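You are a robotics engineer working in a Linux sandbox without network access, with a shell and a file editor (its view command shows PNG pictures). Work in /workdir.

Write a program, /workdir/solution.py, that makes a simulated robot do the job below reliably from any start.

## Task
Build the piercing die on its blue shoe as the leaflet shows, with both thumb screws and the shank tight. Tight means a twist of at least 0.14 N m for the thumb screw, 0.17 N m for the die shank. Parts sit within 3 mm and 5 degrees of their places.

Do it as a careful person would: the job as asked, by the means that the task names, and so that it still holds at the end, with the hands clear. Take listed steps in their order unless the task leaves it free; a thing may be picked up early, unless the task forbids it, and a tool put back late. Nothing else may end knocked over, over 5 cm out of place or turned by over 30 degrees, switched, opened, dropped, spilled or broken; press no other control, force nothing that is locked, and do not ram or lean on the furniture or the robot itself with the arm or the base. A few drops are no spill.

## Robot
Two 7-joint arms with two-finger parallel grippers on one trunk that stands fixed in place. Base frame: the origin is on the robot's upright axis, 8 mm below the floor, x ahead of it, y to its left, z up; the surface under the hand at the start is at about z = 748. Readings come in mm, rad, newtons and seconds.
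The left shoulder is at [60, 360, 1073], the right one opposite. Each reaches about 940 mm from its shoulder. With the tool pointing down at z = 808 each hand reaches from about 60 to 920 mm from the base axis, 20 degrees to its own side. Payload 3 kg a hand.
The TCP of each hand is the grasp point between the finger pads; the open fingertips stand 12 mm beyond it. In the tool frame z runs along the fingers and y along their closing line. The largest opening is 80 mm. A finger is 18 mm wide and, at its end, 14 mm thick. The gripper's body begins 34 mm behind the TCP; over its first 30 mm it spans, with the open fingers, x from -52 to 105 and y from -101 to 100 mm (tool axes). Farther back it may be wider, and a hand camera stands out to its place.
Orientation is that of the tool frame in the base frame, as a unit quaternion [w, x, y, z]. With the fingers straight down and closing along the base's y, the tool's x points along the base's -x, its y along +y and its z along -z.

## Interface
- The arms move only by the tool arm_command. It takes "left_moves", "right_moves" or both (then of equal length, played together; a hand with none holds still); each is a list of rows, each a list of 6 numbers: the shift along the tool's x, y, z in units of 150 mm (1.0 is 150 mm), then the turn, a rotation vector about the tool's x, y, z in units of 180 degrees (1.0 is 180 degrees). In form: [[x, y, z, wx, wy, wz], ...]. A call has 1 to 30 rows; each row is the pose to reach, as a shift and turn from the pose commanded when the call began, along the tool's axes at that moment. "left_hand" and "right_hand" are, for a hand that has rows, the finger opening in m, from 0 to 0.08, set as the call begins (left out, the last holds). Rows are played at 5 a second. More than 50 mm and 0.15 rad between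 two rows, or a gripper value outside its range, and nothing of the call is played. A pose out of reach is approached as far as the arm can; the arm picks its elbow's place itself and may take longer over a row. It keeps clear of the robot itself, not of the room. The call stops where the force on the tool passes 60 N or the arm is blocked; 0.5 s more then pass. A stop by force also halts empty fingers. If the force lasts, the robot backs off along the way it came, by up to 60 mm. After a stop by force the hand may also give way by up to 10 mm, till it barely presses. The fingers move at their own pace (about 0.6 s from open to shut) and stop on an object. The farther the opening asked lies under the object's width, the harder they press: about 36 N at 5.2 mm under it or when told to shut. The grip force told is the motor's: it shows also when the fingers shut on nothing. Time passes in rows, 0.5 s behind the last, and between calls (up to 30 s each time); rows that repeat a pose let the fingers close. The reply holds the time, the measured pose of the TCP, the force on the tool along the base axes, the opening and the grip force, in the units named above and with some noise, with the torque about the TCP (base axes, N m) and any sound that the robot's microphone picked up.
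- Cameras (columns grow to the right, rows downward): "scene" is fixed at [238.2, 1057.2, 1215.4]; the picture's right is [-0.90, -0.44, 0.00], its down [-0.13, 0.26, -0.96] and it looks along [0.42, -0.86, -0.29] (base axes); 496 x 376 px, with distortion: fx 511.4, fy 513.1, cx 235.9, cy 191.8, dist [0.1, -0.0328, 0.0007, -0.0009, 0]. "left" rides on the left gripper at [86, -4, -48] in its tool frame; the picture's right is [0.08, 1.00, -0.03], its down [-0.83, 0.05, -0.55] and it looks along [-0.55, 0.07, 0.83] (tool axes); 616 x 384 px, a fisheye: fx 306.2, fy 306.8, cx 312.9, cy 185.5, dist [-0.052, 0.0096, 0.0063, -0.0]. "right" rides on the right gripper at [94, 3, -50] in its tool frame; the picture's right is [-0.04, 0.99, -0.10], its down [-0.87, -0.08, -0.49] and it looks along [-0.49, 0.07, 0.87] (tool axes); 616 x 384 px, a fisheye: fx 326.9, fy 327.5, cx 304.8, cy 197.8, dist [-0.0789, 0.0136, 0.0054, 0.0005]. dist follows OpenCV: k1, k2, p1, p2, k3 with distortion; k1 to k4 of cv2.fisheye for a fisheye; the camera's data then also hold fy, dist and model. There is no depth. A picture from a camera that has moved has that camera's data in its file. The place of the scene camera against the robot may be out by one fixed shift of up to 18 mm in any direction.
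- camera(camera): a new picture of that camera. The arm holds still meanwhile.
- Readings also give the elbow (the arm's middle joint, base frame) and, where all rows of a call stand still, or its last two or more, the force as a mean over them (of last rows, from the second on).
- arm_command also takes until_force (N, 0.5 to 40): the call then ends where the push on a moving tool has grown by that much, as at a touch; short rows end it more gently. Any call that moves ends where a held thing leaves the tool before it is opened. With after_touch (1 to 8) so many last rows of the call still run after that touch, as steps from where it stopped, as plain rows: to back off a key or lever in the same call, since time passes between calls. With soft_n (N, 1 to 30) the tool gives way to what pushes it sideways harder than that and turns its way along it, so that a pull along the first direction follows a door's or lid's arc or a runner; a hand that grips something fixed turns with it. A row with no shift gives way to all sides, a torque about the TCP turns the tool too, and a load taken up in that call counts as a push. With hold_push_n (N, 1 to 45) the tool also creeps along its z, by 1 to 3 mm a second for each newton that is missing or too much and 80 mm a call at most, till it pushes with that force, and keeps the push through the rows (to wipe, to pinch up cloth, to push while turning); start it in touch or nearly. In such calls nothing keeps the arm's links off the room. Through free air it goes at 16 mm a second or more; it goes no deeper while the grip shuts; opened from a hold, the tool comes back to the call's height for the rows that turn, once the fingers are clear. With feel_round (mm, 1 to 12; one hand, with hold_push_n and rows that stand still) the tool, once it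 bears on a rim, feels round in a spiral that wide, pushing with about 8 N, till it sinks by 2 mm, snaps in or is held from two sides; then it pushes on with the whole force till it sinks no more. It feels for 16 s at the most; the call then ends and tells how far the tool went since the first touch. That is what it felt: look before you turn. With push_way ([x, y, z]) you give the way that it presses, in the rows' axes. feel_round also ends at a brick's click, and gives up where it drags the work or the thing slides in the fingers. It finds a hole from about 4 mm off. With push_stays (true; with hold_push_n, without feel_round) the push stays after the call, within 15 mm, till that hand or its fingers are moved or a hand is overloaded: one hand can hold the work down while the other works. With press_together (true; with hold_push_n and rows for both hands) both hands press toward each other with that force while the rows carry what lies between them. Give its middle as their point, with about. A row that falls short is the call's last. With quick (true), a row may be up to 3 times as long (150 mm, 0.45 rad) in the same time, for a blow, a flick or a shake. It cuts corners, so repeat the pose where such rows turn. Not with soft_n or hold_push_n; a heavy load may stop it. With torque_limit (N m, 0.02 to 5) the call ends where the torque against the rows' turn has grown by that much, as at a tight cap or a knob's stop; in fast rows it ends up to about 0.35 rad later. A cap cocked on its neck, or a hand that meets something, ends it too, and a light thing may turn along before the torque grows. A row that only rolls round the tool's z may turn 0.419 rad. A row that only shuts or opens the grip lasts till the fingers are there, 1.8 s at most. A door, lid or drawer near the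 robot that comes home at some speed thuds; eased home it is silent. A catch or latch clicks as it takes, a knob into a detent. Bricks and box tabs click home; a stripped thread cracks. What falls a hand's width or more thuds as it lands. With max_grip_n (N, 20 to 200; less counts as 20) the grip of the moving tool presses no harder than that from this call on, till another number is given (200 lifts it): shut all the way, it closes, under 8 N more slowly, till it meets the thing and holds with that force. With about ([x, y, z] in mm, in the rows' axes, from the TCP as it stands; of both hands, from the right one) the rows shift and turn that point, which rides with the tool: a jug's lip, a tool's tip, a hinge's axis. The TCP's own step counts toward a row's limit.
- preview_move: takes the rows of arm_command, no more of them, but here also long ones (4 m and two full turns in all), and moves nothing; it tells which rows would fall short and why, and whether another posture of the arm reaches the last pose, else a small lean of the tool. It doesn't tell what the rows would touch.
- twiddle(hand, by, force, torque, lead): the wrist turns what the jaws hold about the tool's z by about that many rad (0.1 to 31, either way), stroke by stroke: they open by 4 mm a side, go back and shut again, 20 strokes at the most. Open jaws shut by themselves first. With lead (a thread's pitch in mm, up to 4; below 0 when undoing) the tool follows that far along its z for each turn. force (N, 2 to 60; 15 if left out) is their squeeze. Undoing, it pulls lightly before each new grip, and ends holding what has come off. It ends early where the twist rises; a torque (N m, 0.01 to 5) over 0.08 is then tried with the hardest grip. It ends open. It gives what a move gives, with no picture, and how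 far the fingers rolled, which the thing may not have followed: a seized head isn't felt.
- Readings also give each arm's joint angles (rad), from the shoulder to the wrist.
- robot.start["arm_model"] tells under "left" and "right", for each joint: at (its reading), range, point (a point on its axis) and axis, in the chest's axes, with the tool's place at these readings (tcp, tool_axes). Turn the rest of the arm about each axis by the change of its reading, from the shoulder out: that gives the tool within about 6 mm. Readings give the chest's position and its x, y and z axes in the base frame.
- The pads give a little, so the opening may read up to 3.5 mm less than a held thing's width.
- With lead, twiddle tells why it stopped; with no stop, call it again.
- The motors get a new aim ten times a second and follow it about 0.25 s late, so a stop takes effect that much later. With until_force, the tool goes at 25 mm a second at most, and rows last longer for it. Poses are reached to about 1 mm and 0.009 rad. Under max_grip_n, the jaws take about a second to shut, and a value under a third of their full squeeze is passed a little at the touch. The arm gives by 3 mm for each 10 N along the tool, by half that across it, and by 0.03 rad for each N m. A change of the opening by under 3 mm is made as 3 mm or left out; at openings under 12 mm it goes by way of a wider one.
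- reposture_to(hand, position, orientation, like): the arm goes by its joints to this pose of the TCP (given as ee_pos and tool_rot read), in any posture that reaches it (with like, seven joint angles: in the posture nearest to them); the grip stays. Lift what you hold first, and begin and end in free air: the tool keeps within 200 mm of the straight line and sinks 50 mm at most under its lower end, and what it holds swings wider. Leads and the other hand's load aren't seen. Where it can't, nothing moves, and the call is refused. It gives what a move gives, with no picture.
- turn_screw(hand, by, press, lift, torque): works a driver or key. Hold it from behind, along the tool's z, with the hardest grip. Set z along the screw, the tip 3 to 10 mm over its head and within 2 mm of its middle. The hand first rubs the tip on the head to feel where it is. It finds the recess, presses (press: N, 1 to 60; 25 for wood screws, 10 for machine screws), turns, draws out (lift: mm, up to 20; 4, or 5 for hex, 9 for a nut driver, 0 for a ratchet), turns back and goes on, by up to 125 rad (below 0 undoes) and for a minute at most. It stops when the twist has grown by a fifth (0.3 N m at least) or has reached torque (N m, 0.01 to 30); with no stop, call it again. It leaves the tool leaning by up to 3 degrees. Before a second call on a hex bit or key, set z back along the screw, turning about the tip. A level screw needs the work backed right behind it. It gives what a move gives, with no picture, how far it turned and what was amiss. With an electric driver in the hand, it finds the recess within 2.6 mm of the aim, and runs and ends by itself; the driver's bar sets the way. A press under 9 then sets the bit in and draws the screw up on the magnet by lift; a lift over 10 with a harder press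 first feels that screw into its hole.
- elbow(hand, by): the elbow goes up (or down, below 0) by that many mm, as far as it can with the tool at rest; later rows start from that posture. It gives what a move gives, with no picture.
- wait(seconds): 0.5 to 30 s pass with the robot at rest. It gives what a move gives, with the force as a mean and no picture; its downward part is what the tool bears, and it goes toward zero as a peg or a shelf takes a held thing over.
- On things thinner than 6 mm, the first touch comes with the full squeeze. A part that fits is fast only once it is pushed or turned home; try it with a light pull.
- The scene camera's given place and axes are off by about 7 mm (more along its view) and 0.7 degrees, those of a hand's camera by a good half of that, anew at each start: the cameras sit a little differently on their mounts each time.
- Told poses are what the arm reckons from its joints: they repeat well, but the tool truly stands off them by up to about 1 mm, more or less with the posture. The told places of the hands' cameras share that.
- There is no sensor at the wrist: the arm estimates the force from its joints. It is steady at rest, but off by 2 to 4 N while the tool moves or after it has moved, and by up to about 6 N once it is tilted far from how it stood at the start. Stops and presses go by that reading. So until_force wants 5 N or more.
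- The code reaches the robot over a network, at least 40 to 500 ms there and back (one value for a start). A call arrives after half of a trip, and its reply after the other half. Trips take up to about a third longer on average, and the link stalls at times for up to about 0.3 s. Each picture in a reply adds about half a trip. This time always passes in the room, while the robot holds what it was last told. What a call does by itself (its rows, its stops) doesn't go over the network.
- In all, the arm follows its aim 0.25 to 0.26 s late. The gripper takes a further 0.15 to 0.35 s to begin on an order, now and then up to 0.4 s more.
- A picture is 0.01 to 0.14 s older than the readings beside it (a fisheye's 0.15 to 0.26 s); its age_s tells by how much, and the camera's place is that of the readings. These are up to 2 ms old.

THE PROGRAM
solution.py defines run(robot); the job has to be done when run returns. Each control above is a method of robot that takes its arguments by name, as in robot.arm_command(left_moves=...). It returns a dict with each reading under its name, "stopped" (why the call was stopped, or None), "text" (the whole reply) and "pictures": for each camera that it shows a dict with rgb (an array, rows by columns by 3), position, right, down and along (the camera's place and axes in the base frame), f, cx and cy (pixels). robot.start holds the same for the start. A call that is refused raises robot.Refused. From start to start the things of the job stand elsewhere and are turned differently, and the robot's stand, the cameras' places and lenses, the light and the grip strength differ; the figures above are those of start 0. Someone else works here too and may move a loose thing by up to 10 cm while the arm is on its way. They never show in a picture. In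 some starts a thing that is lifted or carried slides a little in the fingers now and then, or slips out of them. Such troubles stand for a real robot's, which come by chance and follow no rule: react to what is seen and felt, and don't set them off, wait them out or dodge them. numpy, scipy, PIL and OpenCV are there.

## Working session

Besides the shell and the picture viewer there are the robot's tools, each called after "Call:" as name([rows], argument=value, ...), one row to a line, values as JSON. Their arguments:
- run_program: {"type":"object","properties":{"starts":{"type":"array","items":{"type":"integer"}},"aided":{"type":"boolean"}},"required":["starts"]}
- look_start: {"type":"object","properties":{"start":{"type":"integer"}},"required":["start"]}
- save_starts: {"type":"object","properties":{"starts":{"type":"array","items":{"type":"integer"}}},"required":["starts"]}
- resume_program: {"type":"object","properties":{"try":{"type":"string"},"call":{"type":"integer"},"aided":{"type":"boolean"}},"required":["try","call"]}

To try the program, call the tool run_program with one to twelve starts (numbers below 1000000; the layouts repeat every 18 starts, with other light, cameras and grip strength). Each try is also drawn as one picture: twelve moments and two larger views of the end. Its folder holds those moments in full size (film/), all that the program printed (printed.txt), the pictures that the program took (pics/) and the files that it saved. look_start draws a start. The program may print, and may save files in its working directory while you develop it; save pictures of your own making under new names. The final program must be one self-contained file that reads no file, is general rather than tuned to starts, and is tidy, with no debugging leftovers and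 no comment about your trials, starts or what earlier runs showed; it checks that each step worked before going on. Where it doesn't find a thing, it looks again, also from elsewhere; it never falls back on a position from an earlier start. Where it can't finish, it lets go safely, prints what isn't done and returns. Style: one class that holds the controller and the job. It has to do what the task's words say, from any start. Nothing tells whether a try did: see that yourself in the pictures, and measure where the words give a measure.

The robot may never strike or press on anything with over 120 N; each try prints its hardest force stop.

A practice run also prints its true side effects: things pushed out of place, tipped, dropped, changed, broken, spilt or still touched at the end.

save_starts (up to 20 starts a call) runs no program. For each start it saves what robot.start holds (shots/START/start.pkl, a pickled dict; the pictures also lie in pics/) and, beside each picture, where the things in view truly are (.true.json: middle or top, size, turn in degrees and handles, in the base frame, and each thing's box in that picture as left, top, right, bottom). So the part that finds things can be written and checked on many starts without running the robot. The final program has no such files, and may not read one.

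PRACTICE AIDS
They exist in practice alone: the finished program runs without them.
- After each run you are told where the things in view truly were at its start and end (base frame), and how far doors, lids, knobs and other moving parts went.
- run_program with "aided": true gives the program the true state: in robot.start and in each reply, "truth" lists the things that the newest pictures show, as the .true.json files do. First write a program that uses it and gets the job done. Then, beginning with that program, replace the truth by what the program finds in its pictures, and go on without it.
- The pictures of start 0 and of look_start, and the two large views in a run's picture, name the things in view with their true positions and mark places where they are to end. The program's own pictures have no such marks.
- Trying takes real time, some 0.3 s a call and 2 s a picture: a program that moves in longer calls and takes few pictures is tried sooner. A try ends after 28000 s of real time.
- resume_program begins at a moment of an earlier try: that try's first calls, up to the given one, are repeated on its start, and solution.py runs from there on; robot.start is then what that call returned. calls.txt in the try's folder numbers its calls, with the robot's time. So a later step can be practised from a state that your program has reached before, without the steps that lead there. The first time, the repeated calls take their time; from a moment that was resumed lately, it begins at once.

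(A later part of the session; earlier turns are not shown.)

View /workdir/tmp/pv.png

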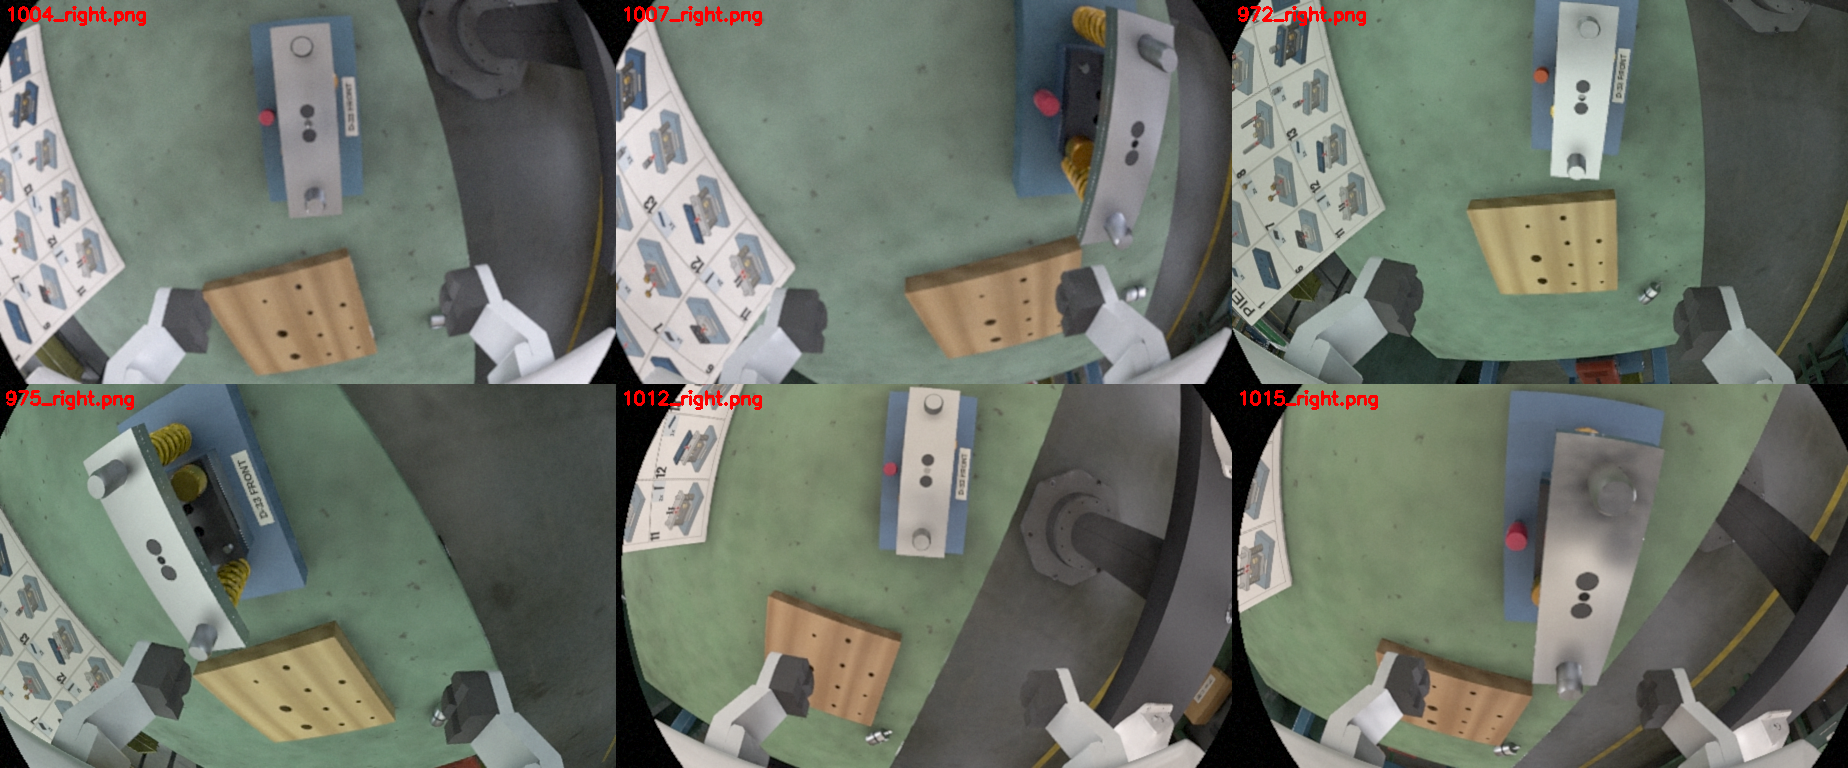

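```bash
cd /workdir && cmp solution.py tmp/final_039.py && echo unchanged; python3 tmp/pp.py 039_start1038 1004 1007 040_start1049 972 975 040_start1047 1012 1015; ls runs/038_start351; grep -r -l -i -E "twist|too hard" runs --include=*.txt --include=*.log | head -20; sed -n 1,80p dev/debug.py
```

```text
unchanged
c
calls.txt
film
film.png
log.txt
pics
printed.txt
solution.py
trace.txt
v
runs/025_start239/log.txt
runs/025_start242/log.txt
runs/025_start245/log.txt
runs/021_start192/log.txt
runs/025_start237/log.txt
runs/021_start180/log.txt
runs/026_start265/log.txt
runs/021_start193/log.txt
runs/020_start182/log.txt
runs/029_start1022/log.txt
runs/026_start248/log.txt
runs/026_start270/log.txt
runs/026_start250/log.txt
runs/025_start247/log.txt
runs/026_start254/log.txt
runs/025_start243/log.txt
runs/025_start246/log.txt
runs/029_start305/log.txt
runs/020_start194/log.txt
runs/029_start293/log.txt

# ======== debug harness (not in the final file)
import pickle, time, traceback
np.set_printoptions(precision=2, suppress=True, linewidth=200)
_LOG = open('log.txt', 'w'); _T0 = time.time()
def _fmt(a):
    if isinstance(a, (float, np.floating)): return f'{a:.3f}'
    return str(a)
def _note(self, *a):
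    print(f'[{self.robot.n} t{self.reading["time"]:.0f} r{time.time()-_T0:.0f}]', *map(_fmt, a), file=_LOG, flush=True)
DieBuilder.note = _note
class Spy:
    def __init__(s, robot):
        s.r = robot; s.start = robot.start; s.Refused = robot.Refused; s.n = 0; s.truth = robot.start.get('truth')
        s.f = open('trace.txt', 'w')
    def __getattr__(s, name):
        def call(**kw):
            r = getattr(s.r, name)(**kw); s.n += 1
            if 'truth' in r: s.truth = r['truth']
            if isinstance(s.truth, dict): s.truth = s.truth.get('things')
            h = kw.get('hand') or ('left' if 'left_moves' in kw else 'right')
            o = {k: (len(v) if k.endswith('moves') else v) for k, v in kw.items()}
            extra = [l for l in r['text'].split('\n') if l.split(':')[0] not in s.start and 'joints allow' not in l and 'mean force' not in l and 'so far' not in l]
            st = '' if name in ('camera', 'preview_move') else f"t{r['time']} {r[h+'_ee_pos']} F{r[h+'_contact_force']} M{r[h+'_moment']} gap {r[h+'_finger_gap']} {r[h+'_gripper_force']} q7 {r[h+'_joint angles'][6]}"
            print(s.n, name, o, st, ' | '.join(e[:230] for e in extra), file=s.f, flush=True)
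            return r
        return call
_picture = DieBuilder.picture
def _pic(self, hand):
    v = _picture(self, hand); v.n = self.robot.n
    import os; os.makedirs('v', exist_ok=True)
    state = {k: x for k, x in vars(self).items() if k not in ('robot', 'latest')}
    d = {k: x for k, x in vars(v).items() if k not in ('free', 'shades', 'colours')}
    d['rgb'] = cv2.imencode('.png', v.rgb)[1]
    pickle.dump((d, state, self.robot.truth), open(f'v/{v.n:04d}.pkl', 'wb'))
    return v
DieBuilder.picture = _pic

def _checkpoint(self, name):
    import os; os.makedirs('c', exist_ok=True)
    state = {k: x for k, x in vars(self).items() if k not in ('robot', 'latest')}
    pickle.dump((self.robot.n, state), open(f'c/{self.robot.n:04d}.pkl', 'wb'))
    self.note('CHECKPOINT', name)
DieBuilder.checkpoint = _checkpoint
def _restore(robot, blob):
    import base64, zlib
    n, state = pickle.loads(zlib.decompress(base64.b64decode(blob)))
    b = DieBuilder.__new__(DieBuilder); vars(b).update(state)
    b.robot = Spy(robot); b.robot.n = n; b.robot.start = state['reading']; b.latest = {}
    for h in HANDS: b.picture(h)
    return b
RESUME = None
def _spy_on(self, hand, seat):
    self.picture(hand)
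    return [(t['name'][:5], t['centre'][:2], round(t['foot_top_z'][1] - seat.part.pose[2, 3], 1), t['yaw']) for t in self.robot.truth or [] if (seat.kind in t['name'] and norm(np.array(t['centre'][:2]) - seat.part.pose[:2, 3]) < 15) or seat.base in t['name']]
DieBuilder.spy_on = _spy_on
def _true_top(self):
    T = self.robot.truth or []; c0 = self.shoe.pose[:3, 3]
    get = lambda *N: [t for t in T if t['name'] in N and norm((t['centre'] - c0)[:2]) < 150]
    lo = get('die shoe', 'die plate', 'stripper plate'); hi = get('punch plate', 'top plate', 'die shank')
    yaws = [t['yaw'] % 180 for t in get('die plate', 'stripper plate', 'punch plate', 'top plate')] + [t['yaw'] for t in get('die shank')]
    for k in ('thumb screw', 'dowel pin'):
        if len(get(k)) == 2: lo += get(k)
    if len(get('headed punch')) == 2: hi += get('headed punch')
    if lo: self.lo = np.mean([t['centre'] for t in lo], 0)
    if not hi or not hasattr(self, 'lo'): return None
    return f"true {((np.mean([t['centre'] for t in hi], 0) - self.lo) @ self.shoe.pose[:3, :3])[:2]} lo {self.lo[:2]} yaws {yaws} z {[t['centre'][2] for t in hi]}"
DieBuilder.true_top = _true_top
```

View /workdir/tmp/pv.png

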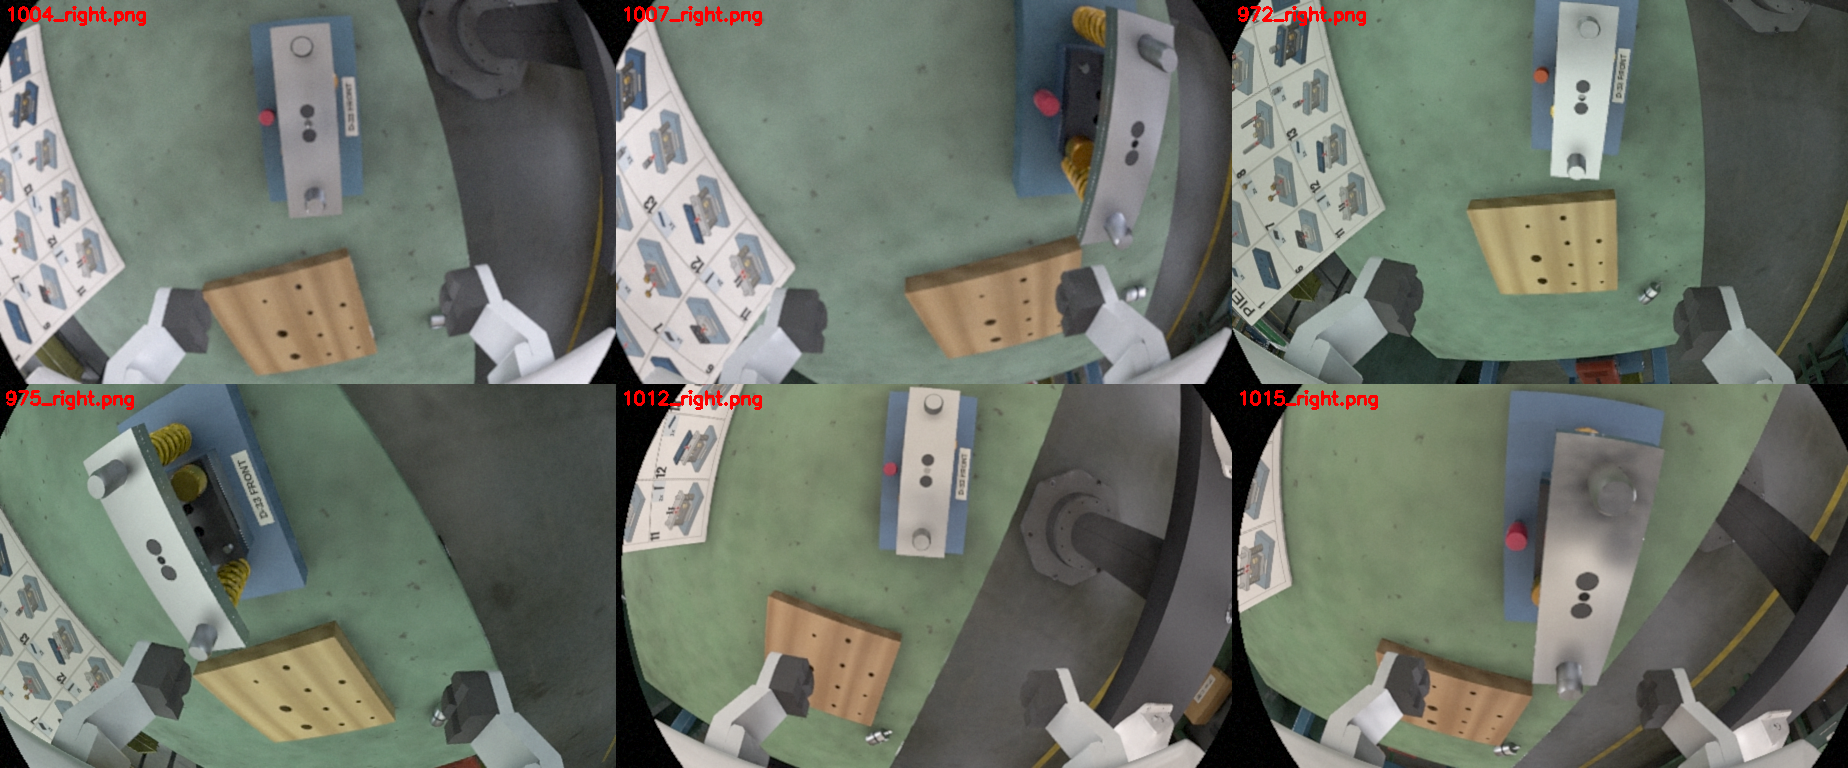

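```bash
cd /workdir; cmp solution.py tmp/final_039.py && cmp solution.py runs/040_start1052/solution.py && echo unchanged
grep -h "twiddle" runs/03[0-8]_start*/trace.txt | grep "'by': 0.5" | tail -4 | cut -c1-700
echo ----
grep -h "twiddle" runs/03[0-8]_start*/trace.txt | grep "'by': 0.5" | sed -E 's/.* q7 [-0-9.]+ //' | sed -E 's/[-0-9]+(\.[0-9]+)?/N/g' | sort | uniq -c | sort -rn | cut -c1-420 | head
echo ----
for r in runs/039_start* runs/040_start*; do echo -n "$r: "; grep -c twiddle $r/calls.txt | tr '\n' ' '; tail -1 $r/printed.txt; done
echo ----
cat runs/039_start*/printed.txt | grep -v "^The die"
```

```text
unchanged
----
----
runs/039_start1035: 9 The die is built, with both thumb screws and the shank tight.
runs/039_start1036: 19 The die is built, with both thumb screws and the shank tight.
runs/039_start1037: 9 The die is built, with both thumb screws and the shank tight.
runs/039_start1038: 9 The die is built, with both thumb screws and the shank tight.
runs/039_start1039: 9 The die is built, with both thumb screws and the shank tight.
runs/039_start1040: 11 The die is built, with both thumb screws and the shank tight.
runs/039_start1041: 10 The die is built, with both thumb screws and the shank tight.
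runs/039_start1042: 9 The die is built, with both thumb screws and the shank tight.
runs/039_start1043: 9 The die is built, with both thumb screws and the shank tight.
runs/040_start1044: 9 The die is built, with both thumb screws and the shank tight.
runs/040_start1045: 11 The die is built, with both thumb screws and the shank tight.
runs/040_start1046: 11 The die is built, with both thumb screws and the shank tight.
runs/040_start1047: 9 The die is built, with both thumb screws and the shank tight.
runs/040_start1048: 11 The die is built, with both thumb screws and the shank tight.
runs/040_start1049: 9 The die is built, with both thumb screws and the shank tight.
runs/040_start1050: 9 The die is built, with both thumb screws and the shank tight.
runs/040_start1051: 9 The die is built, with both thumb screws and the shank tight.
runs/040_start1052: 11 The die is built, with both thumb screws and the shank tight.
----
At 234 s: the fingers did not get the shank; trying again.
At 343 s: the die plate is still in the way; trying again.
At 933 s: the screw is no longer where it was; trying again.
At 1656 s: no grip serves the shank as it lies; trying again.
At 670 s: the stripper slipped out of the fingers; trying again.
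At 1481 s: the spring slipped out of the fingers; trying again.
At 1829 s: the shank is no longer where it was; trying again.
At 1431 s: the top plate is still in the way; trying again.
At 1472 s: the post slipped out of the fingers; trying again.
At 1731 s: the punch plate slipped out of the fingers; trying again.
At 1969 s: the shank is not in its seat; trying again.
```

```bash
cd /workdir && grep -n -i -E "truth|open\(|pickle|imwrite|imread|\.save\(|np\.load|self\.note|checkpoint|debug|trial|TODO|start [0-9]" solution.py; echo "---"; grep -n -E "^class |^import |^from |print\(" solution.py; sed -n 1,22p solution.py; python3 -m pyflakes solution.py 2>&1 | head -5
```

```text
---
7:from contextlib import suppress
8:from functools import cache, partial, reduce
9:from itertools import product
10:from types import SimpleNamespace as Record
12:import cv2
13:import numpy as np
14:from scipy.optimize import least_squares, linprog
15:from scipy.spatial.transform import Rotation
728:class Failure(Exception):
732:class DieBuilder:
2268:                print(f'At {self.reading["time"]:.0f} s: {failure}; trying again.')
2284:            print('The die is built, with both thumb screws and the shank tight.')
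2287:            print(f'Stopped: {failure}. Not done: {left}.')
"""Builds the piercing die D-33 with two arms, their hand cameras and their sense of force.

Lengths are in mm and angles in rad. A thing's frame lies in the middle of its upper face or
end, with z pointing out of it. The sizes below are nominal: one common scale is measured on
the shoe.
"""
from contextlib import suppress
from functools import cache, partial, reduce
from itertools import product
from types import SimpleNamespace as Record

import cv2
import numpy as np
from scipy.optimize import least_squares, linprog
from scipy.spatial.transform import Rotation

# ---------------------------------------------------------------------------- the parts

POST_SEATS = [(-60, 0), (60, 0)]
DOWEL_SEATS = [(-29, -16), (29, 16)]
SCREW_SEATS = [(-29, 16), (29, -16)]
PUNCH_SEATS = [(-9.5, 0), (9.5, 0)]
python3.13: No module named pyflakes
```

```bash
cd /workdir && grep -c twiddle runs/03[0-8]_start*/trace.txt runs/029_start*/trace.txt 2>/dev/null | grep -v ":0" | head -20
echo ----
grep -h "twiddle" runs/02[6-9]_start*/trace.txt | grep "'force': 60" | tail -4 | cut -c1-700
echo ----
grep -h "twiddle" runs/02[5-9]_start*/trace.txt | grep "'force': 60" | sed -E 's/.* q7 [-0-9.]+ //' | sed -E 's/-?[0-9]+(\.[0-9]+)?/N/g' | sort | uniq -c | sort -rn | cut -c1-420 | head
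echo ----
grep twiddle runs/039_start1036/calls.txt | tr '\n' ';'; echo; for s in 1045 1046 1048; do grep twiddle runs/040_start$s/calls.txt | tr '\n' ';'; echo; done
```

```text
runs/029_start1022/trace.txt:11
runs/029_start288/trace.txt:9
runs/029_start292/trace.txt:11
runs/029_start293/trace.txt:9
runs/029_start295/trace.txt:9
runs/029_start297/trace.txt:9
runs/029_start299/trace.txt:9
runs/029_start305/trace.txt:10
----
1388 twiddle {'hand': 'right', 'lead': np.float64(0.9609404927676316), 'by': 0.5, 'force': 60, 'torque': np.float64(0.2805)} t3023.8 [713.7, 39.4, 896.8] F[0.6, 1.0, -0.4] M[-0.07, 0.05, -0.05] gap 35.9 0.1 q7 -0.424 fingers rolled: 0.035 | strokes: 2
585 twiddle {'hand': 'right', 'lead': np.float64(0.9589508576759653), 'by': 0.5, 'force': 60, 'torque': np.float64(0.231)} t1123.9 [638.0, -43.2, 815.2] F[2.2, -0.6, -0.8] M[-0.18, 0.22, -0.1] gap 31.4 0.0 q7 -0.78 fingers rolled: 0.175 | strokes: 2
677 twiddle {'hand': 'left', 'lead': np.float64(0.9589508576759653), 'by': 0.5, 'force': 60, 'torque': np.float64(0.231)} t1420.4 [618.7, -103.2, 815.7] F[-0.3, -0.4, 1.9] M[-0.08, -0.09, 0.07] gap 31.0 0.0 q7 -2.32 fingers rolled: 0.035 | strokes: 2
1031 twiddle {'hand': 'left', 'lead': np.float64(0.9589508576759653), 'by': 0.5, 'force': 60, 'torque': np.float64(0.2805)} t2097.5 [625.5, -74.5, 897.4] F[-0.6, -1.3, 1.6] M[0.0, -0.2, -0.04] gap 35.8 0.0 q7 -2.283 fingers rolled: 0.035 | strokes: 2
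----
     83 fingers rolled: N | strokes: N
----
517 1087.0 s twiddle;519 1154.4 s twiddle;521 1161.8 s twiddle;523 1174.8 s twiddle;525 1190.3 s twiddle;527 1203.4 s twiddle;529 1218.5 s twiddle;607 1424.3 s twiddle;609 1494.0 s twiddle;611 1509.8 s twiddle;613 1522.9 s twiddle;615 1530.3 s twiddle;617 1543.4 s twiddle;619 1557.6 s twiddle;992 2291.5 s twiddle;994 2351.0 s twiddle;996 2366.2 s twiddle;998 2379.7 s twiddle;1000 2395.0 s twiddle;
365 670.2 s twiddle;367 738.3 s twiddle;369 776.7 s twiddle;371 790.9 s twiddle;441 976.9 s twiddle;443 1044.2 s twiddle;445 1082.2 s twiddle;447 1096.1 s twiddle;785 1704.0 s twiddle;787 1728.2 s twiddle;789 1742.1 s twiddle;
487 907.9 s twiddle;489 971.0 s twiddle;491 995.5 s twiddle;493 1009.5 s twiddle;571 1219.8 s twiddle;573 1282.4 s twiddle;575 1307.2 s twiddle;577 1321.5 s twiddle;969 2077.8 s twiddle;971 2116.7 s twiddle;973 2130.6 s twiddle;
535 1076.8 s twiddle;537 1145.8 s twiddle;539 1198.1 s twiddle;541 1212.7 s twiddle;593 1374.3 s twiddle;595 1442.2 s twiddle;597 1489.8 s twiddle;599 1504.1 s twiddle;969 2275.8 s twiddle;971 2348.0 s twiddle;973 2362.2 s twiddle;
```

```bash
cd /workdir && grep -h -i -E "twist|too hard" runs/02[5-9]_start*/log.txt | sed -E 's/^\[[^]]*\] //' | sed -E 's/-?[0-9]+(\.[0-9]+)?/N/g' | cut -c1-260 | sort | uniq -c | sort -rn | head; grep -h -i -E "twist|too hard" runs/029_start305/log.txt | cut -c1-300
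```

```text
     10 tw {'by': N, 'force': N, 'torque': N} [N  N  N] the twist at the wrist rose to the torque asked for N N [('top p', [N, N], np.floatN(N), N)]
      8 tw {'by': N, 'force': N, 'torque': np.floatN(N)} [N N  N] the twist at the wrist rose to the torque asked for N N [('strip', [N, N], np.floatN(N), N), ('thumb', [N, N], np.floatN(N), N)]
      8 tw {'by': N, 'force': N, 'torque': np.floatN(N)} [N  N  N] the twist at the wrist rose to the torque asked for N N [('top p', [N, N], np.floatN(N), N)]
      8 tw {'by': N, 'force': N, 'torque': N} [N N  N] the twist at the wrist rose to the torque asked for N N [('strip', [N, N], np.floatN(N), N), ('thumb', [N, N], np.floatN(N), N)]
      7 tw {'by': N, 'force': N, 'torque': np.floatN(N)} [N  N  N] the twist at the wrist rose to the torque asked for N N [('strip', [N, N], np.floatN(N), N)]
      7 tw {'by': N, 'force': N, 'torque': np.floatN(N)} [N  N  N] the twist at the wrist rose to the torque asked for N N [('strip', [N, N], np.floatN(N), N), ('thumb', [N, N], np.floatN(N), N)]
      7 tw {'by': N, 'force': N, 'torque': N} [N  N  N] the twist at the wrist rose to the torque asked for N N [('strip', [N, N], np.floatN(N), N)]
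      6 tw {'by': N, 'force': N, 'torque': N} [N N  N] the twist at the wrist rose to the torque asked for N N [('strip', [N, N], np.floatN(N), N)]
      6 tw {'by': N, 'force': N, 'torque': N} [N  N  N] the twist at the wrist rose to the torque asked for N N [('strip', [N, N], np.floatN(N), N), ('thumb', [N, N], np.floatN(N), N)]
      6 tw {'by': N, 'force': N, 'torque': N} [ N N  N] the twist at the wrist rose to the torque asked for N N [('strip', [N, N], np.floatN(N), N), ('thumb', [N, N], np.floatN(N), N)]
[583 t1110 r1269] tw {'by': 31, 'force': 20, 'torque': 0.1} [-0.27 -0.76  2.32] the twist at the wrist rose to the torque asked for 9.931 6 [('strip', [628.0, -73.0], np.float64(-17.1), 101.0), ('thumb', [638.0, -42.0], np.float64(-0.1), -139.0)]
[586 t1124 r1291] tw {'by': 0.5, 'force': 60, 'torque': np.float64(0.231)} [-0.27 -0.56  5.12] the twist at the wrist rose to the torque asked for 0.175 2 [('strip', [629.0, -73.0], np.float64(-17.1), 101.0), ('thumb', [639.0, -42.0], np.float64(-0.1), -156.0)]
[675 t1406 r1614] tw {'by': 31, 'force': 20, 'torque': 0.1} [0.26 0.17 4.49] the twist at the wrist rose to the torque asked for 2.251 3 [('strip', [629.0, -74.0], np.float64(-16.9), 101.0)]
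[678 t1420 r1636] tw {'by': 0.5, 'force': 60, 'torque': np.float64(0.231)} [0.16 0.37 5.79] the twist at the wrist rose to the torque asked for 0.035 2 [('strip', [629.0, -73.0], np.float64(-16.9), 100.0)]
[1029 t2084 r2575] tw {'by': 31, 'force': 20, 'torque': 0.1} [-1.66  0.02  2.96] the twist at the wrist rose to the torque asked for 9.006 5 [('top p', [628.0, -73.0], np.float64(-38.0), -77.0)]
[1032 t2098 r2611] tw {'by': 0.5, 'force': 60, 'torque': np.float64(0.2805)} [-2.16 -0.68  5.36] the twist at the wrist rose to the torque asked for 0.035 2 [('top p', [628.0, -74.0], np.float64(-38.0), -81.0)]
```

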